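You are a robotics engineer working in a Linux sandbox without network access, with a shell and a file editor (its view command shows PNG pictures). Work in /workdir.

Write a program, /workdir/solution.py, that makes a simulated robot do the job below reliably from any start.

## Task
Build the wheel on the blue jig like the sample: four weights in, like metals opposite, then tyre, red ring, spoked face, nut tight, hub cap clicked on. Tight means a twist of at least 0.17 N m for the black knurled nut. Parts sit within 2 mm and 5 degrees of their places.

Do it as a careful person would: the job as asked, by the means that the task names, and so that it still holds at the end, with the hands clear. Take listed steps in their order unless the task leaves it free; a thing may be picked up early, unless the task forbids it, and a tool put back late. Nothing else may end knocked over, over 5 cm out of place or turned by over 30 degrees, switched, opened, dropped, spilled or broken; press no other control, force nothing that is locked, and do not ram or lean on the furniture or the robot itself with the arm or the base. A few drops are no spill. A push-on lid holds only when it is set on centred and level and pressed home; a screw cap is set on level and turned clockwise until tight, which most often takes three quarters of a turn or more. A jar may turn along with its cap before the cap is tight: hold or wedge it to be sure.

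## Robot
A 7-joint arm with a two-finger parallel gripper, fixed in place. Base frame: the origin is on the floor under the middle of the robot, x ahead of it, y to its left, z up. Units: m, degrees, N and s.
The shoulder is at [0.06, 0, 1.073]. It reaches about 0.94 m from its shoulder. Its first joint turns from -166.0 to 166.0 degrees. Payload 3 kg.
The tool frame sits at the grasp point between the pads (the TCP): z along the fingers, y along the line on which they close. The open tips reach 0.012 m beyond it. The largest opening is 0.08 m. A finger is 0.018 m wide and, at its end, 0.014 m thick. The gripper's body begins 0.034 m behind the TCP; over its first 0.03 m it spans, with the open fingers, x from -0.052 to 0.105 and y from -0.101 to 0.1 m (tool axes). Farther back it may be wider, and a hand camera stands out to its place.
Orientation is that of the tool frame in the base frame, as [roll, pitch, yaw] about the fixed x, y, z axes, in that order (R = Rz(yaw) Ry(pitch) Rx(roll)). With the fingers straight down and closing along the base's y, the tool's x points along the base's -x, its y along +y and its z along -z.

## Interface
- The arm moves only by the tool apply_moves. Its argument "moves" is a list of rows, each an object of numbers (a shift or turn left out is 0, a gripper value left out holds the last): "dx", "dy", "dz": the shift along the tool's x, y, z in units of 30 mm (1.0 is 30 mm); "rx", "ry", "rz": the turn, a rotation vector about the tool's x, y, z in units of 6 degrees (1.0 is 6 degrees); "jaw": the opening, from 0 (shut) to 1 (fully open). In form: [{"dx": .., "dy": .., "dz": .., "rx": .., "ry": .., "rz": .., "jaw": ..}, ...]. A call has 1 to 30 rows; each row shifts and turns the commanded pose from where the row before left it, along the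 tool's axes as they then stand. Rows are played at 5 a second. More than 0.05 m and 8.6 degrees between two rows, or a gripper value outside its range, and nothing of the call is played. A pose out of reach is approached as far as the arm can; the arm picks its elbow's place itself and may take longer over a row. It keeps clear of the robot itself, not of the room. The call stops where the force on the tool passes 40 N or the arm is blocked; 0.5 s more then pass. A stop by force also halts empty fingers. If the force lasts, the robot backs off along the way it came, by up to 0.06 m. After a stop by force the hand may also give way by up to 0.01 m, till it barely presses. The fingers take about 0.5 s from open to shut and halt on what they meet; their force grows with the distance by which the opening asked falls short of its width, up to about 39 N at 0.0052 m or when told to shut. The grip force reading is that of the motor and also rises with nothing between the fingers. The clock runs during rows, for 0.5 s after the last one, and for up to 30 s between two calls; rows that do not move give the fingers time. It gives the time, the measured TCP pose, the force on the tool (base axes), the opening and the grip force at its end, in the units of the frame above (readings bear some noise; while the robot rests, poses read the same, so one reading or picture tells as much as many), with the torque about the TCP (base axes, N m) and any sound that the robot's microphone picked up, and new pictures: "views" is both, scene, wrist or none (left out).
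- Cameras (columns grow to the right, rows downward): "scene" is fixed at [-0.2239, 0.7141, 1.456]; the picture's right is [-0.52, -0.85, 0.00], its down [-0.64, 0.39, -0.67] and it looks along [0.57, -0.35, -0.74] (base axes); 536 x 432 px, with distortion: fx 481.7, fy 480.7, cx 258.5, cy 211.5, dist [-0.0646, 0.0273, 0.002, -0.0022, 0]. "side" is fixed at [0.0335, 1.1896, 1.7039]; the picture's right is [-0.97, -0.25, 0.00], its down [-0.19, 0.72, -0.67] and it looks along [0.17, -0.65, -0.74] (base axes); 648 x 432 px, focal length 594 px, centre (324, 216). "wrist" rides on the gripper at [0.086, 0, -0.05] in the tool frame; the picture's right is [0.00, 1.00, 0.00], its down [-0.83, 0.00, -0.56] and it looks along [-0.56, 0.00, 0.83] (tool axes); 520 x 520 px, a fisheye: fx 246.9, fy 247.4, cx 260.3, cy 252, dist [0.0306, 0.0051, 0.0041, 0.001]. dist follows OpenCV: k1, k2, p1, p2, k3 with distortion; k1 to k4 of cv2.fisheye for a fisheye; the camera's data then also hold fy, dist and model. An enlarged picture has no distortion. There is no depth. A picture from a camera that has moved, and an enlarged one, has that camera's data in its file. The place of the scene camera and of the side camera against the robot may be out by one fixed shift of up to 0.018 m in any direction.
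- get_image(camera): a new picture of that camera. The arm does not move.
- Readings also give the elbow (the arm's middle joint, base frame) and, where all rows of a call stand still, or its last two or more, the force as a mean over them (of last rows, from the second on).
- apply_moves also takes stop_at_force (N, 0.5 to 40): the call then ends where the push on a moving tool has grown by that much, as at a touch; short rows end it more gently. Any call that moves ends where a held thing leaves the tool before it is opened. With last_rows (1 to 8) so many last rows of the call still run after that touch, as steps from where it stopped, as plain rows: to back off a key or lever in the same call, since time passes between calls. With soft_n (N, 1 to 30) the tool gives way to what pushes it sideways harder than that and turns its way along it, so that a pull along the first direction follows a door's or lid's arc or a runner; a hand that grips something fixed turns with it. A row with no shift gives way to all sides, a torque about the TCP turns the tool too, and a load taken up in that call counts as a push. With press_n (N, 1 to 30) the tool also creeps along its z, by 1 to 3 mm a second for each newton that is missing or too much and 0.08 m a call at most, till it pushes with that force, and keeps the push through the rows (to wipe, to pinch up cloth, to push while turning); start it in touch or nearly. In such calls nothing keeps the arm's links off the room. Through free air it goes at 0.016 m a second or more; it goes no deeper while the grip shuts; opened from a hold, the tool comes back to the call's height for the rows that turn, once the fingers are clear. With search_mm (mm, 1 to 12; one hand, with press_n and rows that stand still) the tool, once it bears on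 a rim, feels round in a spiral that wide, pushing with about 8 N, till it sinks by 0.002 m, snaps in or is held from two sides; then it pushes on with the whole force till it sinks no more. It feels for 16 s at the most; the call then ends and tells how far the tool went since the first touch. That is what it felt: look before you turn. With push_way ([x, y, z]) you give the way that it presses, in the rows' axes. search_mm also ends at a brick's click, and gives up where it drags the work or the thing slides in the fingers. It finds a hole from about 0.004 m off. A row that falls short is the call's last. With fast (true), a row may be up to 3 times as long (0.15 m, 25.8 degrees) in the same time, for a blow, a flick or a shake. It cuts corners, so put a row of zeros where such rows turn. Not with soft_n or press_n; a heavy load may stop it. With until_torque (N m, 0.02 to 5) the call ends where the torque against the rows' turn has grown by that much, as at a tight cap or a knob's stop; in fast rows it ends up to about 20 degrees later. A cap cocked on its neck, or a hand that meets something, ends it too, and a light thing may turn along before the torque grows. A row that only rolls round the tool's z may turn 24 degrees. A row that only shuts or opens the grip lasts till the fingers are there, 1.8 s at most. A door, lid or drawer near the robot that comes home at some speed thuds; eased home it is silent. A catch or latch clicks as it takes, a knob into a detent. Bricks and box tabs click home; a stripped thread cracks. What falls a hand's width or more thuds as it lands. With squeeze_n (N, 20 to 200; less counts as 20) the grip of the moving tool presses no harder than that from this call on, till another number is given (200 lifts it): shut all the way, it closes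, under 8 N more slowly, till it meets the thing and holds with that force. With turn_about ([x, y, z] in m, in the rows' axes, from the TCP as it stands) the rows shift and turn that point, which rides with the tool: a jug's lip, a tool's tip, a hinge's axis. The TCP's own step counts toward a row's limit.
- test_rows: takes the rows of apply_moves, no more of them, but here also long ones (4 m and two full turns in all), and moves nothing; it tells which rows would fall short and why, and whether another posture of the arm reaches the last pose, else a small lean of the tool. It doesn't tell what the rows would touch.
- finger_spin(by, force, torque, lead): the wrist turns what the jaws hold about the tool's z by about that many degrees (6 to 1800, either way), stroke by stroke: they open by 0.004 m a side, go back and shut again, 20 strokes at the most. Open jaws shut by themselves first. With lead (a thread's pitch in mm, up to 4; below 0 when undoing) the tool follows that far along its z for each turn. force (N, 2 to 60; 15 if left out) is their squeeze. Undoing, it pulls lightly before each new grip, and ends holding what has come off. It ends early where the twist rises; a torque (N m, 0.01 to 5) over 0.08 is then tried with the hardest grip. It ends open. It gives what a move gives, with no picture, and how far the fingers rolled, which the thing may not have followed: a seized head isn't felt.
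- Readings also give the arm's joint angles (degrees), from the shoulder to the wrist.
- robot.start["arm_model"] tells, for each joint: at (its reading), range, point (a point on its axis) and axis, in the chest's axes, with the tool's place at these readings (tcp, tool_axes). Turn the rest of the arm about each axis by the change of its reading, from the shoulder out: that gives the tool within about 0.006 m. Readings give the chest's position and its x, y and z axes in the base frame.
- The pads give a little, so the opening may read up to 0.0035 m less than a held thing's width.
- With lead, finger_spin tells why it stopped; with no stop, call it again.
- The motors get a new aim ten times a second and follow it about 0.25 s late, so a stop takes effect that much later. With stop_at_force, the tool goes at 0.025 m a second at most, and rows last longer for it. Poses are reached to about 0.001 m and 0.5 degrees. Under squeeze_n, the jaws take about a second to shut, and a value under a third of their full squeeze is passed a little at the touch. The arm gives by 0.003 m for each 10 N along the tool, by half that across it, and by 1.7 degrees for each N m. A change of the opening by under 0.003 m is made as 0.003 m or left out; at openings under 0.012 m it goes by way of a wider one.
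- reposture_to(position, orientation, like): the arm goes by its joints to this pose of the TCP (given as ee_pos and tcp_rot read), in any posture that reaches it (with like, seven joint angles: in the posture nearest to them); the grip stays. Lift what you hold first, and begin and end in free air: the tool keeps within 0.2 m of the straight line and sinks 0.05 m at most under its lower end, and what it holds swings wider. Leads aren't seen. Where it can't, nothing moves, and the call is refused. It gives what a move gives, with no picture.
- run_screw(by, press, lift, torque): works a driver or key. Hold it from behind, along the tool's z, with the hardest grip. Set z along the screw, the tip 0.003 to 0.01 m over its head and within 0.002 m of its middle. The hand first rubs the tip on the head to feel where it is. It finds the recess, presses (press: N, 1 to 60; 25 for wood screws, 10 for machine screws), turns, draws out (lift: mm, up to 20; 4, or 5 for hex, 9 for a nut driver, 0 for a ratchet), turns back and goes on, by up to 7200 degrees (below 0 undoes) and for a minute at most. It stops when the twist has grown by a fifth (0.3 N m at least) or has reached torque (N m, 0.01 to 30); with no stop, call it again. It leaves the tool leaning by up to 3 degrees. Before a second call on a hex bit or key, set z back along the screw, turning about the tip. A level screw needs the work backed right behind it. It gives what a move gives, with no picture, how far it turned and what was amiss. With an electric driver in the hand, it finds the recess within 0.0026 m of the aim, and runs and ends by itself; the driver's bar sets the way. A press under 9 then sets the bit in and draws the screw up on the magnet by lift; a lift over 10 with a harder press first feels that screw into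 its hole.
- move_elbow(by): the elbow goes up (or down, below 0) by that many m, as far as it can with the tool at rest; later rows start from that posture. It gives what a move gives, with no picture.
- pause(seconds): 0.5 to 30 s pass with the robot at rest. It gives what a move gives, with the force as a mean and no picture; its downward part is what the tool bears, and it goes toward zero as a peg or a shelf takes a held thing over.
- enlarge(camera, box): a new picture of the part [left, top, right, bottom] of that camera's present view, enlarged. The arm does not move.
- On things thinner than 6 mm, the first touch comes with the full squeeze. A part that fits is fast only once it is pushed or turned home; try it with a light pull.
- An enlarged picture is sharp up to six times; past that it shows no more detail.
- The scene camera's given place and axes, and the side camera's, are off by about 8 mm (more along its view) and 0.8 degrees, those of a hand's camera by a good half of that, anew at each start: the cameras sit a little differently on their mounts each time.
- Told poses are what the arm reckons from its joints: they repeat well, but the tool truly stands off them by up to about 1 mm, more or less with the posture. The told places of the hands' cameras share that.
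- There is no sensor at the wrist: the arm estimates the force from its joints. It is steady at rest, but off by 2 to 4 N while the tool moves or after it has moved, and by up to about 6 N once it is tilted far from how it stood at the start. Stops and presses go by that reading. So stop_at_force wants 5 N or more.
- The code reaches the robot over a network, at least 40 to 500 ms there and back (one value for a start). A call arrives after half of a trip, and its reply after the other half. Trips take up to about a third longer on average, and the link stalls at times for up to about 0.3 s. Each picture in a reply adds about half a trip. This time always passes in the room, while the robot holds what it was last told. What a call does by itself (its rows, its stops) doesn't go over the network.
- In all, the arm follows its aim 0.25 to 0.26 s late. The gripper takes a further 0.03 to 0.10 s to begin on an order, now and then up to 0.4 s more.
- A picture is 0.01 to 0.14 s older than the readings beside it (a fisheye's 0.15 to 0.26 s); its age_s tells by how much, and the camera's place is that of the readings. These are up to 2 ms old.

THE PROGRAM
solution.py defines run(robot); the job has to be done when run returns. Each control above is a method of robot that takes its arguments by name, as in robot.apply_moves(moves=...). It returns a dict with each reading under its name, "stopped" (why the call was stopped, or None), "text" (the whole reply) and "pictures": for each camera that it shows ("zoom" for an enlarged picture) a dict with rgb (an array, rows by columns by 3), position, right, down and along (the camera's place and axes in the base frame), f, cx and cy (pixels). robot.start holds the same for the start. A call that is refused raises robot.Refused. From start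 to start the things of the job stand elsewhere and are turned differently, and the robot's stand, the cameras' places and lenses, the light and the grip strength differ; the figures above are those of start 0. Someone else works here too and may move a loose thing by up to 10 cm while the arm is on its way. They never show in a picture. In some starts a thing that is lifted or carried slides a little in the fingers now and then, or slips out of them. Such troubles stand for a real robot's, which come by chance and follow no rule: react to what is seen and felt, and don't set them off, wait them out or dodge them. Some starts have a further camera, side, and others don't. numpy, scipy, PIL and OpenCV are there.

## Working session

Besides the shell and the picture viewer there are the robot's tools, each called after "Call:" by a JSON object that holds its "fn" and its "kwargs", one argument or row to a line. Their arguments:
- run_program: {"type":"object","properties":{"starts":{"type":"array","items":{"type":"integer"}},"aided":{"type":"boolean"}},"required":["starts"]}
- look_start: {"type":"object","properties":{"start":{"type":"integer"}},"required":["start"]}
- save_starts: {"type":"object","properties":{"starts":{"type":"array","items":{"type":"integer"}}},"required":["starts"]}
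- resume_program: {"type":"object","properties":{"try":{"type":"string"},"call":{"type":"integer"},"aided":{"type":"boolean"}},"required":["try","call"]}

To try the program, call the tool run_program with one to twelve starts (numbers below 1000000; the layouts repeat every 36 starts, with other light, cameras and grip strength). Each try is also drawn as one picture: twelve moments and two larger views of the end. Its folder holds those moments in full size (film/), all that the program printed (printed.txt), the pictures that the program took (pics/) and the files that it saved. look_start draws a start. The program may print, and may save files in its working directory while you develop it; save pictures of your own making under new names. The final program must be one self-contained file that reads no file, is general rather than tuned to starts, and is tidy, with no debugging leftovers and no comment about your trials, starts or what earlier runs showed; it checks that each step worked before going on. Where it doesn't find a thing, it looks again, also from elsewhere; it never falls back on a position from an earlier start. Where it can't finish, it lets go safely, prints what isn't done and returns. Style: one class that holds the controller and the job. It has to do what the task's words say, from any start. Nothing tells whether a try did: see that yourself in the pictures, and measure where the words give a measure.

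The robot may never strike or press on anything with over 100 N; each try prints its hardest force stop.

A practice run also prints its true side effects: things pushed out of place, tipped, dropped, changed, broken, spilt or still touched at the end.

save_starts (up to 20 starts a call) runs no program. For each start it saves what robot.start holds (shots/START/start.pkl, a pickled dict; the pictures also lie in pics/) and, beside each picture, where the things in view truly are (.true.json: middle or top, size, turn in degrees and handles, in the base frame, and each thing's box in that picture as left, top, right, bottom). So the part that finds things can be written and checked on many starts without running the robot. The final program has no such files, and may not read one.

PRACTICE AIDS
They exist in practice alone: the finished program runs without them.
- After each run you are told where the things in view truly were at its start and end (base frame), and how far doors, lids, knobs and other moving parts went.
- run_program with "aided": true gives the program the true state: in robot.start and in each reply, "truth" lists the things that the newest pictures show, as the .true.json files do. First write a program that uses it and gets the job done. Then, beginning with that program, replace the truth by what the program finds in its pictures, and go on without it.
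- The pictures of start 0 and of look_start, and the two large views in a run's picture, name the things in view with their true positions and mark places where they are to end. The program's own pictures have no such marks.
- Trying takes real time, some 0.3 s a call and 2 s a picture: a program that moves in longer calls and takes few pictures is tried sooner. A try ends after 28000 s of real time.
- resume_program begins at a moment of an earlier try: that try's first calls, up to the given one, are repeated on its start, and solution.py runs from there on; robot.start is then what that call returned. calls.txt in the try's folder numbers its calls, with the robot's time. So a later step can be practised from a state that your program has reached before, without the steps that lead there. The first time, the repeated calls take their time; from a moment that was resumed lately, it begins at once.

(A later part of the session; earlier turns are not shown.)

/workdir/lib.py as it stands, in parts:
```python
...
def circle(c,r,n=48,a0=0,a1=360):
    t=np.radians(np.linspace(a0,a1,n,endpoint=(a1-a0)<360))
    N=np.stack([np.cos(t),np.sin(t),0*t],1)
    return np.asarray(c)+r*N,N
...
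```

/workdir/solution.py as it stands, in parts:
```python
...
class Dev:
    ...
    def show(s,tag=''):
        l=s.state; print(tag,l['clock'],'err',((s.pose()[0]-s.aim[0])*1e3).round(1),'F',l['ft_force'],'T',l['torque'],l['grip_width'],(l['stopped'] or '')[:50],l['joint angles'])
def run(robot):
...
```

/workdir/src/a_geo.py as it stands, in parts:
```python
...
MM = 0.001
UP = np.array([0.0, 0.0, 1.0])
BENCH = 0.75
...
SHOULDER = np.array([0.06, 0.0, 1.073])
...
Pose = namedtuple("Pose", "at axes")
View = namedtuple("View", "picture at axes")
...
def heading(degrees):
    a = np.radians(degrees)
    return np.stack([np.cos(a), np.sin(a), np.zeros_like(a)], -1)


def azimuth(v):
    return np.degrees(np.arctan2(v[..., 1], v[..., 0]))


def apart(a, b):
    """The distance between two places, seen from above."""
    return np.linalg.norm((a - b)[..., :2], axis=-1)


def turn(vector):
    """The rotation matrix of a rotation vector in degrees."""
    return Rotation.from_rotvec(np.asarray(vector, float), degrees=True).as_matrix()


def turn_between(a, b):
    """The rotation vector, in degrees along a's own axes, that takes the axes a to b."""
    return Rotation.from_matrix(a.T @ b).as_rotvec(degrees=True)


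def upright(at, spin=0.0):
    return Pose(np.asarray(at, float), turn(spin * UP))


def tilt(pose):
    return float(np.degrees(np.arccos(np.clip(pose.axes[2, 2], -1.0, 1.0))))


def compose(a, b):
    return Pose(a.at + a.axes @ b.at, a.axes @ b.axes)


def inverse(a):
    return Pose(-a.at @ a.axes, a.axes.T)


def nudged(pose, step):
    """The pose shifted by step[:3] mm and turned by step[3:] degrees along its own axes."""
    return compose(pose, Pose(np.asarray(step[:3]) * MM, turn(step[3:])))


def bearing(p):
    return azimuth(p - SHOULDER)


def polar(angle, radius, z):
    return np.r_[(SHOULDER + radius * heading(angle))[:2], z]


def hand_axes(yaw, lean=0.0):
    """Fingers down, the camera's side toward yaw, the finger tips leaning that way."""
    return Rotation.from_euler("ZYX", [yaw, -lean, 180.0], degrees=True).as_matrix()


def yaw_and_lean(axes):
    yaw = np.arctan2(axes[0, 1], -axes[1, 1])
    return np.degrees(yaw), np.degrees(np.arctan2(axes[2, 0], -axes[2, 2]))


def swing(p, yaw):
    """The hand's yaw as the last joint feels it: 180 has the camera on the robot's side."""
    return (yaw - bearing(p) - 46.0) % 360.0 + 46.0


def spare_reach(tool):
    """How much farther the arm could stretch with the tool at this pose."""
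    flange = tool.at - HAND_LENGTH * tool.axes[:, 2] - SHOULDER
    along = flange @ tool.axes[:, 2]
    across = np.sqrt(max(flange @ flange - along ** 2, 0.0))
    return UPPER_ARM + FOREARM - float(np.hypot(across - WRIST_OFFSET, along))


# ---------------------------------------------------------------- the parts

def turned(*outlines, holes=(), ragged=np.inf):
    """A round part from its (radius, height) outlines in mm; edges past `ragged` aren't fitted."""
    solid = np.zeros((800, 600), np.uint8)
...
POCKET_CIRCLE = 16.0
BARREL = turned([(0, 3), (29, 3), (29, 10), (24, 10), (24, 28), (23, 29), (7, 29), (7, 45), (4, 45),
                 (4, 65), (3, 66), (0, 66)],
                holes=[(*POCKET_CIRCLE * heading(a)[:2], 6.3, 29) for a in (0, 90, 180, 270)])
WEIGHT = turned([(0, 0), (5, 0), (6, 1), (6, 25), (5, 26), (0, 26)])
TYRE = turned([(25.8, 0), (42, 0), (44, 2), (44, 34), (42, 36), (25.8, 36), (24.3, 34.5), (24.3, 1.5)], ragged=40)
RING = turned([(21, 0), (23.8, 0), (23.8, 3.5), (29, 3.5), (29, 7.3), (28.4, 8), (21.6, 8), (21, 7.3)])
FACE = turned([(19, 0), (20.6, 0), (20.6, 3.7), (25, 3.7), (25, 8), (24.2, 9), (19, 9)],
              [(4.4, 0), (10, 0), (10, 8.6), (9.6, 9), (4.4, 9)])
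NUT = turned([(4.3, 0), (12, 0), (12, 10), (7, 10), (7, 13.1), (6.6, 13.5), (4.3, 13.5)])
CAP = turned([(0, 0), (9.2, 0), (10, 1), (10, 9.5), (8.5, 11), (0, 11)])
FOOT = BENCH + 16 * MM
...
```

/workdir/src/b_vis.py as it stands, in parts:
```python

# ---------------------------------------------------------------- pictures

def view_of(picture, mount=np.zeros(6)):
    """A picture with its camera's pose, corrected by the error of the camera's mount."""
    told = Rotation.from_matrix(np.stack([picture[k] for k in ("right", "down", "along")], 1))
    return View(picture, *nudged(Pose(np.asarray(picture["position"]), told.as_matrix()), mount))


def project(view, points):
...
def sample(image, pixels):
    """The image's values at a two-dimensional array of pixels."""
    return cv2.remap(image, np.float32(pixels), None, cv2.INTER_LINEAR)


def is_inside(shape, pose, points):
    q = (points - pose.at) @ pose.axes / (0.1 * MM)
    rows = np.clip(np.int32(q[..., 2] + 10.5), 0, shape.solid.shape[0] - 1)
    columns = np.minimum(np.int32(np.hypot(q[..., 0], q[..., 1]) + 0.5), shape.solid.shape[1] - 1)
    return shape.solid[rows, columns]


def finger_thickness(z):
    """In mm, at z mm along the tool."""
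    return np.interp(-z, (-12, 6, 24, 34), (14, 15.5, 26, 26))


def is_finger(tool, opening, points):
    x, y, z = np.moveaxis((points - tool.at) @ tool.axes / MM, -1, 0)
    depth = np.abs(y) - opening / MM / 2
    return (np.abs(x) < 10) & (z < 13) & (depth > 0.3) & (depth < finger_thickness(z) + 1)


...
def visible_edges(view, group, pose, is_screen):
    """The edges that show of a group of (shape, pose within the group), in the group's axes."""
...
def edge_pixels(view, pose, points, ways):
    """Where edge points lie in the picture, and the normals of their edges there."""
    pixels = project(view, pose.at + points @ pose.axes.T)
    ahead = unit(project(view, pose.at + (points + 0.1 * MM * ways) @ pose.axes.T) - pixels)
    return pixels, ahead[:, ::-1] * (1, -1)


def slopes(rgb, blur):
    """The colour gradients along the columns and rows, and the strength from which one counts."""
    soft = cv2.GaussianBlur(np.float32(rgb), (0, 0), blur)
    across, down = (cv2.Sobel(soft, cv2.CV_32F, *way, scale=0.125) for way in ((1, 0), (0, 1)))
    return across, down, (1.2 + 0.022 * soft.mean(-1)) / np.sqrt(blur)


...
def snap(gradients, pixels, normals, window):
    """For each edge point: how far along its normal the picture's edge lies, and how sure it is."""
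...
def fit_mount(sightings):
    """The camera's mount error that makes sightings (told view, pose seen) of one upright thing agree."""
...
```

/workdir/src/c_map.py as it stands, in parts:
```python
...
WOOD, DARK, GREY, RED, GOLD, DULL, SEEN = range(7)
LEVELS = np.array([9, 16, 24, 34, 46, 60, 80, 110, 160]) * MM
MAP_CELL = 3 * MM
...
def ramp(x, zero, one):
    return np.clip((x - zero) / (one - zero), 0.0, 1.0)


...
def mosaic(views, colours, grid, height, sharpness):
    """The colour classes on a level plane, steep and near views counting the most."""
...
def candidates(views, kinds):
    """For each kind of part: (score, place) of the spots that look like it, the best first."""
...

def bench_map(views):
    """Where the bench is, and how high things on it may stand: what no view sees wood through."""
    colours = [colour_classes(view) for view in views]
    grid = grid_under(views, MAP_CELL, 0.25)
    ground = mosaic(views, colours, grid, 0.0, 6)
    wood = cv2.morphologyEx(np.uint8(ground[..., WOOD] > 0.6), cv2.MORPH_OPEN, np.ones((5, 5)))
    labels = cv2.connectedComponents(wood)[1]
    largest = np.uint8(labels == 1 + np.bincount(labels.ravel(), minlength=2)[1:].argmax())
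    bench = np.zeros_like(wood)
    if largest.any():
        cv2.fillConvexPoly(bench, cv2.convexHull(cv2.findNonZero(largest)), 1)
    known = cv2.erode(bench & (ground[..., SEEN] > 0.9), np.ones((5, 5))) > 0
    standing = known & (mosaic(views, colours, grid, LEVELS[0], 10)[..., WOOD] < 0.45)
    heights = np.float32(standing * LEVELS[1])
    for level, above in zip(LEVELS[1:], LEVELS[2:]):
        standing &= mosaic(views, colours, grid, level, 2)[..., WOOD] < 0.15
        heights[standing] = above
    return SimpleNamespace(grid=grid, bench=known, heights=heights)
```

```bash
cd /workdir && cat >> src/a_geo.py <<'E'
HERE = upright(np.zeros(3))
LYING = Pose(np.array([-13.0, 0.0, 6.0]) * MM, turn((0, 90, 0)))

# In mm. Over the barrel's foot: where a part's underside meets the wheel, is let go and ends.
# On the part: how high the finger tips grip it, how far beside its axis, and how wide it is there.
Kind = namedtuple("Kind", "name shape entry release seat tip side width")
KINDS = {
    "tyre": Kind("tyre", TYRE, 29.0, 20.0, 10.0, 25.0, 35.0, 25.0),
    "ring": Kind("red ring", RING, 46.0, 44.0, 42.5, 2.5, 0.0, 58.0),
    "face": Kind("spoked face", FACE, 66.0, 48.5, 46.7, 3.0, 0.0, 50.0),
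    "nut": Kind("nut", NUT, 66.0, 62.0, 55.7, 2.5, 0.0, 24.5),
    "cap": Kind("hub cap", CAP, 69.2, 68.0, 65.7, 3.0, 0.0, 20.0),
    "brass": Kind("brass weight", WEIGHT, 29.0, 16.0, 15.0, 16.0, 0.0, 12.0),
    "steel": Kind("steel weight", WEIGHT, 29.0, 16.0, 15.0, 16.0, 0.0, 12.0),
}
THREAD_PITCH = 1.25
E
cat > src/d_plan.py <<'E'


def bluest_spot(views):
    """The place within reach that the most views show as a blue patch, and how clearly."""
    steps = np.arange(-1, 1, 4 * MM)
    grid = np.stack(np.meshgrid(steps + SHOULDER[0], steps, [BENCH + 8 * MM]), -1)[:, :, 0]
    votes = np.zeros(grid.shape[:2], np.float32)
    for view in views:
        red, green, blue = np.float32(sample(view.picture["rgb"], project(view, grid))).transpose(2, 0, 1)
        votes += (blue > 1.9 * red + 10) & (blue > 1.25 * green) & ((grid - view.at) @ view.axes[:, 2] > 0)
    votes = cv2.GaussianBlur(votes, (0, 0), 8) * (apart(grid, SHOULDER) < 0.92)
    best = np.unravel_index(votes.argmax(), votes.shape)
    return grid[best], float(votes[best])


def map_values(bench, layer, points):
    """A layer of the bench map under some points."""
    cells = np.int32(np.round((points[..., :2] - bench.grid[0, 0, :2]) / MAP_CELL))
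    cells = np.clip(cells, 0, np.array(layer.shape[::-1]) - 1)
    return layer[cells[..., 1], cells[..., 0]]


def room_round(mask):
    """For each cell of the bench map, how far the nearest cell of the mask is."""
    return cv2.distanceTransform(np.uint8(~mask), cv2.DIST_L2, 5).clip(0, 1000) * MAP_CELL


# ---------------------------------------------------------------- the hand's shape and its grips

def finger_points(opening):
    return MM * np.array([(x, side * (opening / MM / 2 + share * finger_thickness(z)), z)
                          for z in (12, 7, 1, -6, -13, -20, -28) for x in (-9, -4.5, 0, 4.5, 9)
                          for side in (-1, 1) for share in (0, 0.33, 0.67, 1)
                          if z == 12 or abs(x) == 9 or share in (0, 1)])


BODY = MM * np.array(
    [(x, y, z) for y in range(-100, 101, 10) for x, z in ((-18, -34), (0, -34), (18, -34), (-30, -50),
                                                          (30, -50), (-32, -90), (32, -90))]
    + [(x, y, z) for y in (-16, 0, 16) for x, z in ((-38, -45), (-52, -45), (-52, -70), (55, -65),
                                                    (75, -62), (88, -56), (99, -52), (105, -62))]
    + [(*(50 * heading(a)[:2]), z) for a in range(0, 360, 30) for z in (-110, -150)])


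def lowest_edge(lean):
    """Where the finger tips' lowest edge lies from the TCP, with the hand at yaw 0."""
    return hand_axes(0, lean) @ np.array([-9 * np.sign(lean), 0, 12]) * MM


def grips_on(kind):
    """Tool poses, in a standing part's own axes, that hold it; each with its cost."""
    shifts = (0, -2.5, 2.5, -4.5, 4.5) if kind.shape is WEIGHT else (0,)
    return [(Pose(np.array([shift * MM, side * MM, kind.tip * MM - lowest_edge(lean)[2]]), hand_axes(0, lean)),
             (lean / 12) ** 2 + (lean < 0) + (shift / 4) ** 2)
            for lean in (0, -15, 10, 17, 24, 30, 35, 40) for shift in shifts for side in {kind.side, -kind.side}]


def grips_on_lying():
    """The same for a weight on its side; those that lean far can stand it up."""
    return [(compose(inverse(LYING), Pose(np.array([3 * MM, 0, 1.5 * MM - lowest_edge(lean)[2]]),
                                          hand_axes(yaw, lean))), 0.0)
            for yaw in (0, 180) for lean in (0, 20, 35, -26, -31, 45, 50)]


def all_round(place, step=6):
    return [upright(place, spin) for spin in range(0, 360, step)]


def middle(part):
    return part.pose.at + part.pose.axes[:, 2] * part.kind.shape.height / 2


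def posts_of(shape, pose):
    """Upright cylinders (x, y, radius, top) that take in a part."""
    if tilt(pose) > 45:
        return [(*(pose.at + pose.axes[:, 2] * along * MM)[:2], 7 * MM, pose.at[2] + 6 * MM) for along in (4, 13, 22)]
    steps = {BARREL.height: [(58, -6), (37, 6), (29, 10), (24, 29), (7, 45), (4, 66)],
             TYRE.height: [(48, 36)], NUT.height: [(12.3, 10), (7, 13.5)]}
    return [(*pose.at[:2], r * MM, pose.at[2] + z * MM)
            for r, z in steps.get(shape.height, [(shape.radius / MM, shape.height / MM)])]


def can_reach(tool):
    yaw, _ = yaw_and_lean(tool.axes)
    outward = np.degrees(np.arctan2(tool.axes[:, 2] @ heading(bearing(tool.at)), -tool.axes[2, 2]))
    return (spare_reach(tool) > 3 * MM and 72 < swing(tool.at, yaw) < 378
            and outward < min(46, 80 * apart(tool.at, SHOULDER) - 12))
E
cat > src/e_job.py <<'E'


class WheelBuilder:
    """Drives the robot through the job. A step that goes wrong raises RuntimeError."""

    def __init__(self, robot):
        self.robot, self.reading = robot, robot.start
        self.lens = robot.start["pictures"]["wrist"]
        self.camera_on_tool = compose(inverse(self.tool), Pose(*view_of(self.lens)[1:]))
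        self.mount = np.zeros(6)
        self.wheel = self.bench = None
        self.stack = [(BARREL, HERE)]
        self.parts = [SimpleNamespace(key=key, kind=KINDS[key], pose=None, seen_at=None, done=False)
                      for key in ("tyre", "ring", "face", "nut", "cap", "brass", "brass", "steel", "steel")]
        self.bumps = []
        self.holding = self.grip = None

    # ------------------------------------------------------------ moving

    @property
    def tool(self):
        axes = Rotation.from_euler("xyz", self.reading["tcp_rot"], degrees=True).as_matrix()
        return Pose(np.array(self.reading["ee_pos"]), axes)

    def rows_through(self, poses, pace):
        rows, last = [], self.tool
        for pose in poses:
            shift, twist = pose.at - last.at, turn_between(last.axes, pose.axes)
            count = max(1, int(np.ceil(max(np.linalg.norm(shift) / 0.046, np.linalg.norm(twist) / 8.2) / pace)))
            for i in range(count):
                step = np.r_[shift @ last.axes @ turn(twist * i / count) / 0.03, twist / 6] / count
                rows.append(dict(zip(("dx", "dy", "dz", "rx", "ry", "rz"), step.tolist())))
            last = pose
        return rows

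    def play(self, poses, pace=1.0, rest=0, jaw=None, **options):
        """Moves the tool through some poses; tells whether the move ran to its end."""
        rows = self.rows_through(poses, pace) + [{} for _ in range(rest)]
        if jaw is not None:
            rows[0]["jaw"] = float(np.clip(jaw / 0.08, 0, 1))
        if pace > 1:
            options["fast"] = True
        for first in range(0, len(rows), 30):
            self.reading = self.robot.apply_moves(moves=rows[first:first + 30], **options)
            if self.holding and self.reading["grip_width"] < (self.holding.kind.width - 5) * MM:
                lost, self.holding = self.holding, None
                lost.seen_at = self.tool.at
                raise RuntimeError(f"the {lost.kind.name} slipped out of the fingers")
            if self.reading["stopped"]:
                return False
        return True

    def set_jaw(self, opening):
        self.play([], rest=1, jaw=opening)

    def rise(self, by):
        self.play([Pose(self.tool.at + by * UP, self.tool.axes)])

    def feel_to(self, goal, force=7.0, rest=0):
        """Moves slowly to a pose and stops at a touch; tells how far over it the tool ended."""
        self.play([goal], rest=rest, stop_at_force=force)
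        return self.tool.at[2] - goal.at[2]

    def posts(self, but=None):
        """All known things as upright cylinders: x, y, radius and top."""
        things = [(shape, compose(self.wheel, place)) for shape, place in self.stack] if self.wheel else []
        things += [(part.kind.shape, part.pose) for part in self.parts if part.pose and part is not but]
        posts = [post for thing in things for post in posts_of(*thing)]
        return np.array(posts + self.bumps + [(0, 0, 2, BENCH)])

    def lift_needed(self, tool):
        """How far the tool has to rise for the hand and its load to pass over everything near."""
        points = np.r_[finger_points(self.reading["grip_width"])[::3], BODY]
        if self.holding:
            shape, place = self.holding.kind.shape, inverse(self.grip)
            points = np.r_[points, place.at + shape.radius * heading(np.arange(0, 360, 20)) @ place.axes.T]
        points, posts = tool.at + points @ tool.axes.T, self.posts()
        near = np.linalg.norm(points[:, None, :2] - posts[:, :2], axis=-1) < posts[:, 2] + 25 * MM
        tops = (near * posts[:, 3]).max(1)
        if self.bench:
            tops = np.maximum(tops, BENCH + map_values(self.bench, self.bench.skyline, points))
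        return float((np.maximum(tops, BENCH + 20 * MM) - points[:, 2]).max() + 10 * MM)

    def route(self, goal, pace):
        """Poses along an arc round the robot, within reach and over all things, to above the goal."""
        ends = []
        for pose in (self.tool, goal):
            yaw, lean = yaw_and_lean(pose.axes)
            ends.append(np.array([bearing(pose.at), apart(pose.at, SHOULDER), pose.at[2], swing(pose.at, yaw), lean]))
        change = np.abs(ends[1] - ends[0])
        length = max(apart(self.tool.at, goal.at) / 0.04, (change[0] + np.hypot(*change[3:])) / 8)
        count = int(length / pace) + 1
        poses = [self.tool]
        for share in np.arange(1, count) / count:
            angle, radius, z, swung, lean = ends[0] + share * (ends[1] - ends[0])
            poses.append(within_reach(Pose(polar(angle, radius, max(z, 0.8)), hand_axes(angle + swung, lean))))
        poses.append(goal)
        floors = np.array([pose.at[2] + self.lift_needed(pose) for pose in poses])
        floors = np.max([floors, np.r_[floors[1:], 0], np.r_[0, floors[:-1]]], 0)
        return [Pose(np.r_[pose.at[:2], max(pose.at[2], floor)], pose.axes) for pose, floor in zip(poses, floors)]

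    def travel(self, goal, rest=2, **options):
        """Goes to a pose over the top of all things, and comes straight down on it."""
        pace = 1.0 if self.holding else 2.0
        poses = self.route(goal, pace)
        if poses[0].at[2] > self.tool.at[2] + 3 * MM:
            self.play(poses[:1])
        lower = poses[-1].at[2] > goal.at[2] + 3 * MM
        arrived = self.play(poses[1:], pace, **({} if lower else dict(options, rest=rest)))
        if arrived and lower:
            arrived = self.play([goal], rest=rest, **options)
        if not arrived or np.linalg.norm(self.tool.at - goal.at) > 10 * MM:
            raise RuntimeError("the arm didn't get where it was sent")

    # ------------------------------------------------------------ looking

    def zoom(self, place, radius):
        """An enlarged wrist picture of all within a radius of a place."""
        camera = nudged(compose(self.tool, self.camera_on_tool), self.mount)
        half = np.clip(self.lens["f"] * radius / np.linalg.norm(place - camera.at), 35, 150)
        centre = np.clip(project(View(self.lens, *camera), place), half, len(self.lens["rgb"]) - 1 - half)
        box = [int(v) for v in np.r_[centre - half, centre + half]]
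        return view_of(self.robot.enlarge(camera="wrist", box=box)["pictures"]["zoom"], self.mount)

    def screen(self, things=()):
        """A test for points that lie in the fingers or in some (shape, pose) things."""
        tool, opening = self.tool, self.reading["grip_width"]
        return lambda points: np.any([is_finger(tool, opening, points)]
                                     + [is_inside(*thing, points) for thing in things], 0)

    def hover_over(self, place, aside=0.04, away=0.1, swung=360, lean=None, **options):
        """Brings a place into the wrist camera's view, `away` beyond the fingers."""
        if lean is None:
            lean = np.clip(150 * (apart(place, SHOULDER) - 0.6), 0, 35)
        axes = hand_axes(bearing(place) + swung, lean)
        goal = within_reach(Pose(place - axes @ np.array([aside, 0, away]), axes))
        self.travel(within_reach(Pose(goal.at + max(self.lift_needed(goal), 0) * UP, axes)), **options)

    def sweep(self, bearings):
        """Wide wrist pictures of the bench from high up, along some bearings from the robot."""
        pictures, radii = [], [0.47, 0.63, 0.79]
        for angle in bearings:
            for radius in radii:
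                self.travel(Pose(polar(angle, radius, 0.99), hand_axes(angle, 15)), jaw=0.08, views="wrist")
                pictures.append(self.reading["pictures"]["wrist"])
            radii.reverse()
        return pictures

    def views(self, pictures):
        return [view_of(picture, self.mount) for picture in pictures]

    def find_wheel(self):
        """Finds the barrel on its jig and measures the camera's mount on it; returns the pictures taken."""
        place, clear = bluest_spot(self.views(self.robot.start["pictures"].values()))
        ahead = bearing(place if clear > 0.03 else self.tool.at)
        pictures = []
        for offsets in ((30, 15, 0, -15, -30), (-45, -60, -75), (45, 60, 75)):
            pictures += self.sweep([ahead + offset for offset in offsets if abs(ahead + offset) < 150])
            place, clear = bluest_spot(self.views(pictures))
            if clear > 0.3 and self.calibrate(np.r_[place[:2], FOOT]):
                return pictures
        raise RuntimeError("the barrel on the blue jig wasn't found")

    def calibrate(self, foot):
        self.wheel, spins, reach, sightings = upright(foot), range(0, 90, 10), 30, []
        for swung, lean, aside, away in ((360, 35, 0, 0.085), (360, 10, 0, 0.075), (270, 0, 0, 0.075),
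                                         (180, 0, 0, 0.075), (180, 0, -0.06, 0.16)):
            self.hover_over(foot + 34 * MM * UP, aside, away, swung, lean, rest=3)
            view = self.zoom(foot + 34 * MM * UP, 0.05)
            guesses = [upright(foot + z * MM * UP, spin) for spin in spins for z in (0, -6, 6)]
            pose, quality = fit_pose(view, self.stack, guesses, (20, 20, 10, 2, 2, 10), reach, self.screen())
            if quality > 0.5:
                sightings.append((view, pose))
                foot, spins, reach = np.r_[pose.at[:2], FOOT], [azimuth(pose.axes[:, 0])], 15
        if len(sightings) < 4:
            return False
        self.mount, wheel, _ = fit_mount(sightings)
        self.wheel = upright(wheel.at, (azimuth(wheel.axes[:, 0]) + 60) % 90 - 60)
        return True

    def sight(self, part, place, reach):
        """The pose of a loose part near a place on the bench, or None if it isn't there."""
        shape = part.kind.shape
        view = self.zoom(place + shape.height / 2 * UP, max(shape.radius, 13 * MM) + (reach + 6) * MM)
        pose, quality = fit_pose(view, [(shape, HERE)], [upright(place), upright(place + 4 * MM * UP)],
                                 (10, 10, 3, 1, 1, 0), reach, self.screen())
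        if shape is WEIGHT and quality < 0.65:
            guesses = [compose(upright(place, spin), LYING) for spin in range(0, 180, 10)]
            lying = fit_pose(view, [(shape, HERE)], guesses, (3, 10, 10, 8, 1, 0), reach, self.screen())
            pose, quality = max((pose, quality), lying, key=lambda fit: fit[1])
        if quality < 0.38 or (shape is WEIGHT and metal_of(view, pose) != part.key):
            return None
        return settled(view, shape, pose)

    def claim(self, part, spots):
        """Takes a close look at likely spots until the part is seen at one."""
        taken = [(middle(other), other.kind.shape.radius + 6 * MM) for other in self.parts if other.pose]
        taken.append((self.wheel.at, 0.03))
        free = [place for score, place in spots if score > 0.25 and all(apart(place, at) > r for at, r in taken)]
        for place in free[:3]:
            self.hover_over(place + part.kind.shape.height * UP)
            part.pose = self.sight(part, place, 14)
            if part.pose:
                part.seen_at = part.pose.at
                return

    def claim_all(self, pictures):
        """Looks for all missing parts in some wide pictures; tells whether none is missing now."""
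        missing = [part for part in self.parts if not (part.pose or part.done)]
        spots = candidates(self.views(pictures), {part.key for part in missing})
        for part in missing:
            self.claim(part, spots[part.key])
        return all(part.pose for part in missing)

    def search(self, near=None):
        """Looks for the missing parts: round a place first, then over more and more of the bench."""
        pictures = []
        if near is not None:
            for aside in (-6, 6):
                self.hover_over(polar(bearing(near) + aside, apart(near, SHOULDER), BENCH), 0.05, 0.17,
                                jaw=0.08, views="wrist")
                pictures.append(self.reading["pictures"]["wrist"])
            if self.claim_all(pictures):
                return
        for offsets in ((-22, -7, 8, 23, 38), (53, 68, -37, -52)):
            pictures += self.sweep([bearing(self.wheel.at) + offset for offset in offsets])
            if self.claim_all(pictures):
                return

    def survey(self):
        pictures = self.find_wheel()
        if not self.claim_all(pictures):
            self.search()
        known = [(middle(part), part.kind.shape.radius + 12 * MM) for part in self.parts if part.pose]
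        self.bench = bench_map(self.views(pictures), known + [(self.wheel.at, 0.06)])

    # ------------------------------------------------------------ planning

    def costs(self, tools, opening, posts):
        """How awkward each tool pose is: endless if out of reach or if the hand would touch something."""
        costs = np.full(len(tools), np.inf)
        fingers = finger_points(opening)
        for i, tool in enumerate(tools):
            if not can_reach(tool):
                continue
            points = tool.at + np.r_[fingers, BODY] @ tool.axes.T
            near = posts[:-1][apart(posts[:-1, :3], tool.at) < posts[:-1, 2] + 0.17]
            beside = np.linalg.norm(points[:, None, :2] - near[:, :2], axis=-1) - near[:, 2]
            gaps = np.maximum(beside, points[:, 2:] - near[:, 3]).min(1, initial=1.0)
            heights = points[:, 2] - BENCH
            gap = min(gaps[:len(fingers)].min(), gaps[len(fingers):].min() - 2 * MM, heights[len(fingers):].min())
            if gap < 0.3 * MM or heights.min() < 0.5 * MM:
                continue
            low = heights[:len(fingers)] < 16 * MM
            room = map_values(self.bench, self.bench.room, points[:len(fingers)][low]).min(initial=1.0)
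            sunk = map_values(self.bench, self.bench.heights, points) - heights
            costs[i] = (8 * ramp(gap, 6 * MM, 0) ** 2 + 8 * ramp(room, 16 * MM, 0) ** 2
                        + 12 * ramp(sunk[:len(fingers)].max(), -3 * MM, 3 * MM) + 2 * ramp(sunk.max(), 0, 20 * MM)
                        + 4 * ramp(spare_reach(tool), 15 * MM, 0) ** 2
                        + ((swing(tool.at, yaw_and_lean(tool.axes)[0]) - 300) / 250) ** 2)
        return costs

    def best_pose(self, poses, grip, opening, posts):
        """Of a part's possible poses, the one where a grip suits the arm best, and its cost."""
        costs = self.costs([compose(pose, grip) for pose in poses], opening, posts)
        return poses[costs.argmin()], costs.min()

    def plan(self, part, goals):
        """The best grip that takes a part from where it is to one of some goal poses, or None."""
        if tilt(part.pose) > 45:
            grips = grips_on_lying()
            starts = [compose(upright(middle(part) - 6 * MM * UP, azimuth(part.pose.axes[:, 2]) + end), LYING)
                      for end in (0, 180)]
        else:
            grips, starts = grips_on(part.kind), all_round(part.pose.at)
        posts, best = self.posts(but=part), SimpleNamespace(cost=np.inf)
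        for grip, cost in sorted(grips, key=lambda entry: entry[1]):
            if cost < best.cost:
                start, taking = self.best_pose(starts, grip, (part.kind.width + 9) * MM, posts)
                if cost + taking < best.cost:
                    goal, leaving = self.best_pose(goals, grip, (part.kind.width + 3) * MM, posts)
                    if cost + taking + leaving < best.cost:
                        best = SimpleNamespace(cost=cost + taking + leaving, grip=grip, start=start, goal=goal)
        return best if best.cost < np.inf else None

    def free_spots(self, near):
        """A few roomy places on the bench, in easy reach and clear of the wheel."""
        grid = self.bench.grid[::4, ::4].reshape(-1, 3)
        posts = self.posts()[:-1]
        room = (np.linalg.norm(grid[:, None, :2] - posts[:, :2], axis=-1) - posts[:, 2]).min(1)
        room = np.minimum(room, map_values(self.bench, self.bench.elbow_room, grid))
        merit = (np.minimum(room, 0.09) - 0.1 * apart(grid, near) - 0.1 * apart(grid, self.wheel.at)
                 - (apart(grid, self.wheel.at) < 0.17) - (np.abs(apart(grid, SHOULDER) - 0.63) > 0.14))
        spots = []
        while len(spots) < 4:
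            spots.append(grid[merit.argmax()])
            merit[apart(grid, spots[-1]) < 0.06] -= 1
        return spots

    def on_wheel(self, part, height):
        """The place on the wheel for a part's underside, `height` mm over the barrel's foot."""
        return compose(self.wheel, upright(np.r_[part.seat.at[:2], height * MM])).at

    # ------------------------------------------------------------ handling

    def take(self, part, goals):
        """Picks a part up with a grip that suits one of some goals; tells whether there is such a grip."""
        opening = (part.kind.width + 9) * MM
        for _ in range(4):
            plan = self.plan(part, goals)
            if not plan:
                return False
            grasp = compose(plan.start, plan.grip)
            self.travel(Pose(grasp.at + 45 * MM * UP, grasp.axes), jaw=opening)
            before = part.pose
            part.pose = self.sight(part, resting_place(part.kind.shape, before), 8)
            if not part.pose:
                raise RuntimeError(f"the {part.kind.name} is no longer where it was")
            shift = resting_place(part.kind.shape, part.pose) - resting_place(part.kind.shape, before)
            if np.linalg.norm(shift) < 4 * MM and abs(part.pose.axes[:, 2] @ before.axes[:, 2]) > 0.995:
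                break
        grasp = Pose(grasp.at + shift, grasp.axes)
        self.play([Pose(grasp.at + 35 * MM * UP, grasp.axes)])
        if self.feel_to(grasp) > 2 * MM:
            tips = self.tool.at + finger_points(opening)[:40:3] @ self.tool.axes.T
            self.bumps += [(*tip[:2], 4 * MM, tips[:, 2].min()) for tip in tips]
            raise RuntimeError(f"the fingers met something beside the {part.kind.name}")
        self.set_jaw(0)
        start, part.pose = Pose(plan.start.at + shift, plan.start.axes), None
        if not -3.5 < self.reading["grip_width"] / MM - part.kind.width < 1.5:
            self.set_jaw(opening)
            raise RuntimeError(f"the fingers didn't close on the {part.kind.name}")
        self.holding, self.grip = part, compose(inverse(start), self.tool)
        self.grip.at[1] = plan.grip.at[1]
        return True

    def check_grip(self):
        """Measures how the held part really sits in the fingers; tells whether it was seen."""
        shape, pose = self.holding.kind.shape, compose(self.tool, inverse(self.grip))
        view = self.zoom(pose.at + pose.axes[:, 2] * shape.height / 2, max(shape.radius, 13 * MM) + 10 * MM)
        guesses = [nudged(pose, (0, 0, z, 0, tipped, 0)) for z in (0, -3) for tipped in (0, -6, 6, -12, 12)]
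        pose, quality = fit_pose(view, [(shape, HERE)], guesses, (3, 0.7, 2, 1.5, 5, 0), 7, self.screen())
        if quality > 0.35:
            self.grip = compose(inverse(pose), self.tool)
        return quality > 0.35

    def check_wheel(self):
        """Measures the wheel's place anew, since the barrel has some play on the jig."""
        view = self.zoom(self.wheel.at + 40 * MM * UP, 0.042)
        held = [(self.holding.kind.shape, compose(self.tool, inverse(self.grip)))] if self.holding else []
        guesses = [nudged(self.wheel, (0, 0, 0, 0, 0, spin)) for spin in (0, -5, 5)]
        pose, quality = fit_pose(view, self.stack, guesses, (1, 1, 0.4, 0.1, 0.1, 4), 3, self.screen(held))
        if quality > 0.4:
            self.wheel = upright(pose.at, azimuth(pose.axes[:, 0]))
        return view

    def let_go(self, by=4):
        self.holding = None
        self.set_jaw(self.reading["grip_width"] + by * MM)

    def put_down(self, goals):
        """Sets the held part on the bench in one of some poses."""
        part = self.holding
        for _ in range(2):
            goal, cost = self.best_pose(goals, self.grip, (part.kind.width + 6) * MM, self.posts())
            tool = compose(goal, self.grip)
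            self.travel(Pose(tool.at + 20 * MM * UP, tool.axes))
            self.check_grip()
        tool = compose(goal, self.grip)
        self.feel_to(Pose(tool.at - 1 * MM * UP, tool.axes), force=5)
        self.let_go(8)
        part.pose = goal if tilt(goal) > 45 else upright(goal.at)
        part.seen_at = goal.at
        self.rise(40 * MM)

    def bench_goals(self, near, posture=HERE):
        return [compose(pose, posture) for spot in self.free_spots(near) for pose in all_round(spot, 15)]

    def set_aside(self, part):
        """Moves a part to a roomy place, standing it up if it lies on its side."""
        postures = [HERE]
        if tilt(part.pose) > 45:
            postures = [nudged(HERE, (0, 0, 0.7, 0, tipped, 0)) for tipped in (-8, 8)], [LYING]
        for choice in postures if len(postures) > 1 else [postures]:
            goals = [goal for posture in choice for goal in self.bench_goals(part.pose.at, posture)]
            if self.take(part, goals):
                return self.put_down(goals)
        raise RuntimeError(f"the hand can't get at the {part.kind.name}")

    def fetch(self, part):
        """Picks a part up so that it can be put on the wheel, moving it elsewhere first if need be."""
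        if not part.pose:
            self.search(part.seen_at)
        if not part.pose:
            raise RuntimeError(f"the {part.kind.name} wasn't found")
        for _ in range(4):
            if tilt(part.pose) < 45 and self.take(part, all_round(self.on_wheel(part, part.kind.release), 3)):
                return
            self.set_aside(part)
        raise RuntimeError(f"no grip takes the {part.kind.name} to the wheel")

    def line_up(self, part):
        """Brings the held part just over its place; returns the tool's pose for letting it go."""
        kind = part.kind
        goals = all_round(self.on_wheel(part, kind.release), 3)
        goal, _ = self.best_pose(goals, self.grip, (kind.width + 3) * MM, self.posts())
        over = (max(kind.entry, 66 * (kind.shape is TYRE)) + 12 - kind.release) * MM * UP
        tool = compose(goal, self.grip)
        for _ in range(3):
            self.travel(Pose(tool.at + over, tool.axes))
            self.check_grip()
            self.check_wheel()
            before, tool = tool, compose(upright(self.on_wheel(part, kind.release), azimuth(goal.axes[:, 0])), self.grip)
            if np.linalg.norm(turn_between(before.axes, tool.axes)) < 3 and apart(before.at, tool.at) < 4 * MM:
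                break
        return tool

    def insert(self, part):
        """Lowers the held part into its place, feeling for the way in where it catches."""
        kind = part.kind
        for _ in range(3):
            tool = self.line_up(part)
            self.play([Pose(tool.at + (kind.entry + 7 - kind.release) * MM * UP, tool.axes)])
            self.feel_to(Pose(tool.at + (kind.entry + 2 - kind.release) * MM * UP, tool.axes))
            if self.feel_to(tool) < 1.2 * MM:
                return
            self.play([], rest=10, press_n=8, search_mm=3, push_way=(-UP @ self.tool.axes).tolist())
            if self.tool.at[2] - tool.at[2] < 1.5 * MM:
                return
        raise RuntimeError(f"the {kind.name} didn't go into its place")

    def press(self, height, opening, force):
        """Presses down on the wheel with both finger tips; returns how high over the foot they ended."""
        place, posts = self.wheel.at + (height + 4) * MM * UP, self.posts()
        grips = [Pose(-lowest_edge(lean), hand_axes(0, lean)) for lean in (0, 10, 17, 24, 30, 36)]
        choices = [(*self.best_pose(all_round(place), grip, opening * MM, posts), grip) for grip in grips]
        pose, _, grip = min(choices, key=lambda choice: choice[1] + (tilt(choice[2]) - 180) ** 2 / 150)
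        tool = compose(pose, grip)
        self.travel(Pose(tool.at + 22 * MM * UP, tool.axes), rest=0, jaw=opening * MM)
        over = self.feel_to(Pose(tool.at - (4 + 0.4 * force) * MM * UP, tool.axes), force)
        return height + over / MM - 0.4 * force

    def offset_of(self, part):
        """How far a part on the wheel is from its place: sideways and up in mm, and its tilt."""
        self.hover_over(self.wheel.at + 50 * MM * UP, 0.01, 0.09)
        view, seat = self.check_wheel(), compose(self.wheel, part.seat)
        guesses = [nudged(seat, (0, 0, z, 0, 0, 0)) for z in (0, 3, 6, 10)]
        under = [(shape, compose(self.wheel, place)) for shape, place in self.stack]
        pose, quality = fit_pose(view, [(part.kind.shape, HERE)], guesses, (3, 3, 3, 4, 4, 0), 4, self.screen(under))
        return apart(pose.at, seat.at) / MM, (pose.at - seat.at)[2] / MM, tilt(pose), quality

    def fit_part(self, part):
        self.fetch(part)
        self.insert(part)
        if part.key == "nut":
            self.screw_down(part)
        else:
            if part.key == "cap":
                self.feel_to(Pose(self.tool.at - 14 * MM * UP, self.tool.axes), 28)
            self.let_go()
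        self.rise(30 * MM)
        offset = self.offset_of(part)
        if part.key == "tyre" and offset[1] > 1:
            self.press(46, 62, 20)
            offset = self.offset_of(part)
        self.stack.append((part.kind.shape, part.seat))
        part.done = True

    def screw_down(self, part):
        raise NotImplementedError

    def build(self):
        self.survey()
        tyre, ring, face, nut, cap, *weights = self.parts
        for part in self.parts:
            part.seat = upright(part.kind.seat * MM * UP)
        for weight, angle in zip(weights, (0, 180, 90, 270)):
            weight.seat.at[:2] = POCKET_CIRCLE * MM * heading(angle)[:2]
        for part in weights + [tyre, ring, face]:
            for _ in range(4):
                try:
                    self.fit_part(part)
                    break
                except RuntimeError as trouble:
                    print(trouble)
                    if self.holding:
                        self.put_down(self.bench_goals(self.tool.at))
            else:
                return
E
python3 - <<'E'
s=open('/workdir/src/a_geo.py').read()
s=s.replace('''

# ---------------------------------------------------------------- the parts
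''','''

def within_reach(tool):
    """The pose, drawn in toward the robot until the arm can take it."""
    while spare_reach(tool) < 4 * MM and apart(tool.at, SHOULDER) > 0.4:
        tool = Pose(tool.at - MM * heading(bearing(tool.at)), tool.axes)
    return tool


# ---------------------------------------------------------------- the parts
''')
open('/workdir/src/a_geo.py','w').write(s)
s=open('/workdir/src/b_vis.py').read()
s+='''

def resting_place(shape, pose):
    """The point that a standing or lying part rests on."""
    if tilt(pose) < 45:
        return pose.at
    return pose.at + pose.axes[:, 2] * shape.height / 2 - shape.radius * UP


def settled(view, shape, pose):
    """A fitted pose set level, and slid along the line of sight onto the bench if it is that near."""
    place = resting_place(shape, pose)
    if abs(place[2] - BENCH) < 2.2 * MM:
        sight = place + min(shape.height, 2 * shape.radius) * UP - view.at
        place = place + sight / sight[2] * (BENCH - place[2])
    return upright(place) if tilt(pose) < 45 else compose(upright(place, azimuth(pose.axes[:, 2])), LYING)


def metal_of(view, pose):
    """Tells a weight's metal by the colour of its upper side."""
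    height = WEIGHT.height if tilt(pose) < 45 else 2 * WEIGHT.radius
    patch = resting_place(WEIGHT, pose) + height * UP + 3 * MM * heading(np.arange(0, 360, 15))
    _, green, blue = np.log(sample(view.picture["rgb"], project(view, patch)[None])[0] + 4.0).T
    return "brass" if np.median(blue - green) < -0.25 else "steel"
'''
open('/workdir/src/b_vis.py','w').write(s)
s=open('/workdir/src/c_map.py').read()
s=s.replace('def bench_map(views):','def bench_map(views, known):').replace('''what no view sees wood through."""''','''what no view sees wood through.

    The (place, radius) discs of known things are left out.
    """''')
s=s.replace('''    known = cv2.erode(bench & (ground[..., SEEN] > 0.9), np.ones((5, 5))) > 0
    standing = known & (mosaic(views, colours, grid, LEVELS[0], 10)[..., WOOD] < 0.45)
''','''    bench = cv2.erode(bench & (ground[..., SEEN] > 0.9), np.ones((5, 5))) > 0
    standing = bench & (mosaic(views, colours, grid, LEVELS[0], 10)[..., WOOD] < 0.45)
    for place, radius in known:
        standing &= apart(grid, place) > radius
''')
s=s.replace('''    return SimpleNamespace(grid=grid, bench=known, heights=heights)''','''    return SimpleNamespace(grid=grid, heights=heights, room=room_round(heights > 0),
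                           elbow_room=room_round((heights > 0) | ~bench),
                           skyline=cv2.dilate(np.minimum(heights, 0.08), np.ones((9, 9))))''')
open('/workdir/src/c_map.py','w').write(s)
E
cat > src/z_run.py <<'E'


def run(robot):
    WheelBuilder(robot).build()
E
cat > src/z_dev.py <<'E'


import functools, pickle, traceback, time
np.set_printoptions(precision=1, suppress=True, linewidth=200)
LOG = open('log.txt', 'w'); FITS = []; CUR = []
def log(*a):
    print(*a, file=LOG, flush=True)
_fit = fit_pose
def fit_pose(view, group, guesses, spread, reach, is_screen):
    pose, q = _fit(view, group, guesses, spread, reach, is_screen)
    b = CUR[0]; n = len(FITS); FITS.append(0)
    p, w = visible_edges(view, group, pose, is_screen)
    im = view.picture['rgb'][..., ::-1].copy()
    if len(p):
        px, nn = edge_pixels(view, pose, p, w); o, s = snap(slopes(view.picture['rgb'], 1.0), px, nn, 1.5)
        for u, oo, ss in zip(px, o, s):
            cv2.circle(im, tuple(np.int32(u * 16)), 16, (0, 255, 0) if ss > 0.4 and abs(oo) < 1.2 else (255, 0, 255), -1, cv2.LINE_AA, 4)
    cv2.imwrite(f'f{n:03d}.jpg', im, [cv2.IMWRITE_JPEG_QUALITY, 85])
    d = compose(inverse(guesses[0]), pose)
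    log(f'      fit {n} q={q:.2f} n={len(p)} d', d.at / MM, turn_between(np.eye(3), d.axes))
    pic = dict(view.picture, rgb=cv2.imencode('.png', view.picture['rgb'])[1])
    pickle.dump(dict(pic=pic, cam=tuple(view[1:]), group=[(s.height, tuple(p)) for s, p in group], guesses=[tuple(g) for g in guesses], spread=spread, reach=reach,
                     tool=tuple(b.tool), opening=b.reading['grip_width'], pose=tuple(pose), q=q), open(f'f{n:03d}.pkl', 'wb'))
    return pose, q
def brief(x):
    if isinstance(x, SimpleNamespace) and hasattr(x, 'key'): return x.key
    if isinstance(x, SimpleNamespace) and hasattr(x, 'grip'):
        t = compose(x.start, x.grip); g = compose(x.goal, x.grip)
        return f'cost {x.cost:.1f} lean {yaw_and_lean(t.axes)[1]:.0f} grip {x.grip.at / MM} swings {swing(t.at, yaw_and_lean(t.axes)[0]):.0f} {swing(g.at, yaw_and_lean(g.axes)[0]):.0f}'
    if isinstance(x, Pose): return str(x.at / MM)
    if isinstance(x, tuple): return ' '.join(brief(v) for v in x)
    if isinstance(x, (float, np.floating)): return f'{x:.4g}'
    if isinstance(x, (list, np.ndarray)): return ''
    return str(x)[:40]
def wrap(name, pre):
    f = getattr(WheelBuilder, name)
    @functools.wraps(f)
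    def g(self, *a, **k):
        if pre: log(f"{self.reading['clock']:.0f}s c{self.robot.n} > {name}", brief(a))
        r = f(self, *a, **k)
        if not pre or r is not None: log(f'   {name}', '' if pre else brief(a), '->', brief(r))
        return r
    setattr(WheelBuilder, name, g)
for n in 'fit_part take set_aside put_down insert screw_down search press let_go'.split():
    if hasattr(WheelBuilder, n): wrap(n, True)
for n in 'plan sight offset_of feel_to'.split(): wrap(n, False)
class Spy:
    def __init__(s, r): s.r = r; s.n = 0; s.start = r.start; s.Refused = r.Refused
    def __getattr__(s, name):
        def call(**k):
            s.n += 1; r = getattr(s.r, name)(**k)
            if name != 'enlarge':
                heard = [l for l in r['text'].split('\n') if l.startswith(('heard', 'search', 'felt'))]
                opts = {a: b for a, b in k.items() if a in ('stop_at_force', 'press_n', 'until_torque')}
                if r['stopped'] or heard or opts or VERBOSE:
                    log(f"      c{s.n} {opts} at", np.array(r['ee_pos']) / MM, 'F', r['ft_force'], 'T', r['torque'], 'w', r['grip_width'], (r['stopped'] or '')[:110], heard or '', r['joint angles'] if VERBOSE or not opts else '')
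            return r
        return call
VERBOSE = False
def run(robot):
    b = WheelBuilder(Spy(robot)); CUR.append(b)
    try: b.build()
    except Exception: traceback.print_exc(file=LOG); print(traceback.format_exc()[-400:])
    log('mount', b.mount, 'wheel', b.wheel and b.wheel.at / MM, 'cpu', time.process_time()); LOG.flush()
E
cat > mk.sh <<'E'
#!/bin/sh
cat src/a_geo.py src/b_vis.py src/c_map.py src/d_plan.py src/e_job.py src/z_${1:-dev}.py > solution.py
python3 -m pyflakes solution.py 2>/dev/null; python3 -c "import ast;ast.parse(open('solution.py').read())"
E
sh mk.sh && wc solution.py
```

```text
 1113  7005 56181 solution.py
```

Call:
{"fn": "run_program", "kwargs": {
  "starts": [4,8]
}}

```text
start 4: the program ran to its end; ended at 54 s after 27 calls; force stops 0; side effects: none; picture: runs/012_start4/film.png
truly, at the start (base frame, m): brass wheel weight middle [0.075, 0.557, 0.763], turned 88.0 degrees; brass wheel weight middle [0.074, 0.677, 0.763], turned 148.0 degrees; steel wheel weight middle [0.09, 0.636, 0.763], turned -91.0 degrees; steel wheel weight middle [0.162, 0.665, 0.763], turned -160.0 degrees; knobbly crawler tyre middle [0.282, 0.552, 0.768], turned -35.0 degrees; red bead ring middle [0.111, 0.495, 0.754], turned -74.0 degrees; spoked wheel face middle [0.163, 0.608, 0.754], turned 0.0 degrees; black knurled nut middle [0.392, 0.463, 0.757], turned -76.0 degrees; yellow hub cap middle [0.393, 0.724, 0.755], turned -176.0 degrees; fresh cell middle [0.041, 0.75, 0.759], turned 0.0 degrees; fresh cell middle [0.06, 0.75, 0.759], turned 0.0 degrees; fresh cell middle [0.079, 0.75, 0.759], turned 0.0 degrees; cell tray middle [0.07, 0.75, 0.759], turned 0.0 degrees; fresh cell middle [0.098, 0.75, 0.759], turned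 0.0 degrees
truly, at the end (base frame, m): brass wheel weight middle [0.075, 0.557, 0.763], turned 88.0 degrees; brass wheel weight middle [0.074, 0.677, 0.763], turned 148.0 degrees; steel wheel weight middle [0.09, 0.636, 0.763], turned -91.0 degrees; steel wheel weight middle [0.162, 0.665, 0.763], turned -160.0 degrees; knobbly crawler tyre middle [0.282, 0.552, 0.768], turned -35.0 degrees; red bead ring middle [0.111, 0.495, 0.754], turned -74.0 degrees; spoked wheel face middle [0.163, 0.608, 0.754], turned 0.0 degrees; black knurled nut middle [0.392, 0.463, 0.757], turned -76.0 degrees; yellow hub cap middle [0.393, 0.724, 0.755], turned -176.0 degrees; wooden weight block middle [0.257, 0.658, 0.756], turned 0.0 degrees; grey rim barrel middle [0.395, 0.62, 0.799], turned 0.0 degrees; steel parts dish middle [0.28, 0.785, 0.771], turned 0.0 degrees; fresh cell middle [0.098, 0.75, 0.759], turned 0.0 degrees; fresh cell middle [0.079, 0.75, 0.759], turned 0.0 degrees; sample sign middle [0.56, 0.575, 0.763], turned 0.0 degrees; cell tray middle [0.07, 0.75, 0.759], turned 0.0 degrees
truly, parts that move: brake knob turns from -120 (shut) to 120 (open) degrees: -0 at the start, -0 to -0 on the way, -0 at the end; top amber parts case right latch turns from 0 (shut) to 90 (open) degrees: -0 at the start, -0 to -0 on the way, -0 at the end; middle amber parts case right latch turns from 0 (shut) to 90 (open) degrees: -0 at the start, -0 to -0 on the way, -0 at the end; parts scale tare button slides from 0 (shut) to 2 (open) mm: -0 at the start, -0 to -0 on the way, -0 at the end
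solution.py:322: RuntimeWarning: invalid value encountered in divide
  change = np.linalg.solve(weighted @ jacobian + np.eye(6), weighted @ offsets - step / spread)
solution.py:195: RuntimeWarning: invalid value encountered in cast
  rows = np.clip(np.int32(q[..., 2] + 10.5), 0, shape.solid.shape[0] - 1)
solution.py:196: RuntimeWarning: invalid value encountered in cast
  columns = np.minimum(np.int32(np.hypot(q[..., 0], q[..., 1]) + 0.5), shape.solid.shape[1] - 1)
~~~~~~~~~^^^^^^^^^^^^^^^^^^^^^^^^^^^^^^
  File "solution.py", line 241, in visible_edges
    hidden |= is_inside(shape, compose(pose, place), rays)
              ~~~~~~~~~^^^^^^^^^^^^^^^^^^^^^^^^^^^^^^^^^^^
  File "solution.py", line 197, in is_inside
    return shape.solid[rows, columns]
           ~~~~~~~~~~~^^^^^^^^^^^^^^^
IndexError: index -2147483648 is out of bounds for axis 1 with size 600

start 8: the program ran to its end; ended at 59 s after 27 calls; force stops 0; side effects: none; picture: runs/012_start8/film.png
truly, at the start (base frame, m): brass wheel weight middle [0.21, 0.672, 0.763], turned -139.0 degrees; brass wheel weight middle [0.134, 0.513, 0.763], turned -141.0 degrees; steel wheel weight middle [0.187, 0.64, 0.763], turned 153.0 degrees; steel wheel weight middle [0.308, 0.708, 0.767], turned 0.0 degrees; knobbly crawler tyre middle [0.236, 0.543, 0.768], turned 10.0 degrees; red bead ring middle [0.064, 0.587, 0.754], turned -149.0 degrees; spoked wheel face middle [0.135, 0.705, 0.754], turned -25.0 degrees; black knurled nut middle [0.416, 0.745, 0.757], turned 15.0 degrees; yellow hub cap middle [0.427, 0.559, 0.755], turned -132.0 degrees
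truly, at the end (base frame, m): brass wheel weight middle [0.21, 0.672, 0.763], turned -139.0 degrees; brass wheel weight middle [0.134, 0.513, 0.763], turned -141.0 degrees; steel wheel weight middle [0.187, 0.64, 0.763], turned 153.0 degrees; steel wheel weight middle [0.308, 0.708, 0.767], turned 0.0 degrees; knobbly crawler tyre middle [0.236, 0.543, 0.768], turned 10.0 degrees; red bead ring middle [0.064, 0.587, 0.754], turned -149.0 degrees; spoked wheel face middle [0.135, 0.705, 0.754], turned -25.0 degrees; black knurled nut middle [0.416, 0.745, 0.757], turned 15.0 degrees; yellow hub cap middle [0.427, 0.559, 0.755], turned -132.0 degrees; wooden weight block middle [0.257, 0.708, 0.756], turned 0.0 degrees; grey rim barrel middle [0.395, 0.67, 0.799], turned 0.0 degrees; fresh cell middle [0.098, 0.8, 0.759], turned 0.0 degrees; fresh cell middle [0.079, 0.8, 0.759], turned 0.0 degrees; steel parts dish middle [0.28, 0.835, 0.771], turned 0.0 degrees; cell tray middle [0.07, 0.8, 0.759], turned 0.0 degrees; fresh cell middle [0.06, 0.8, 0.759], turned 0.0 degrees
truly, parts that move: brake knob turns from -120 (shut) to 120 (open) degrees: -0 at the start, -0 to -0 on the way, -0 at the end; parts scale tare button slides from 0 (shut) to 2 (open) mm: -0 at the start, -0 to -0 on the way, -0 at the end
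solution.py:322: RuntimeWarning: invalid value encountered in divide
  change = np.linalg.solve(weighted @ jacobian + np.eye(6), weighted @ offsets - step / spread)
solution.py:195: RuntimeWarning: invalid value encountered in cast
  rows = np.clip(np.int32(q[..., 2] + 10.5), 0, shape.solid.shape[0] - 1)
solution.py:196: RuntimeWarning: invalid value encountered in cast
  columns = np.minimum(np.int32(np.hypot(q[..., 0], q[..., 1]) + 0.5), shape.solid.shape[1] - 1)
~~~~~~~~~^^^^^^^^^^^^^^^^^^^^^^^^^^^^^^
  File "solution.py", line 241, in visible_edges
    hidden |= is_inside(shape, compose(pose, place), rays)
              ~~~~~~~~~^^^^^^^^^^^^^^^^^^^^^^^^^^^^^^^^^^^
  File "solution.py", line 197, in is_inside
    return shape.solid[rows, columns]
           ~~~~~~~~~~~^^^^^^^^^^^^^^^
IndexError: index -2147483648 is out of bounds for axis 1 with size 600
```

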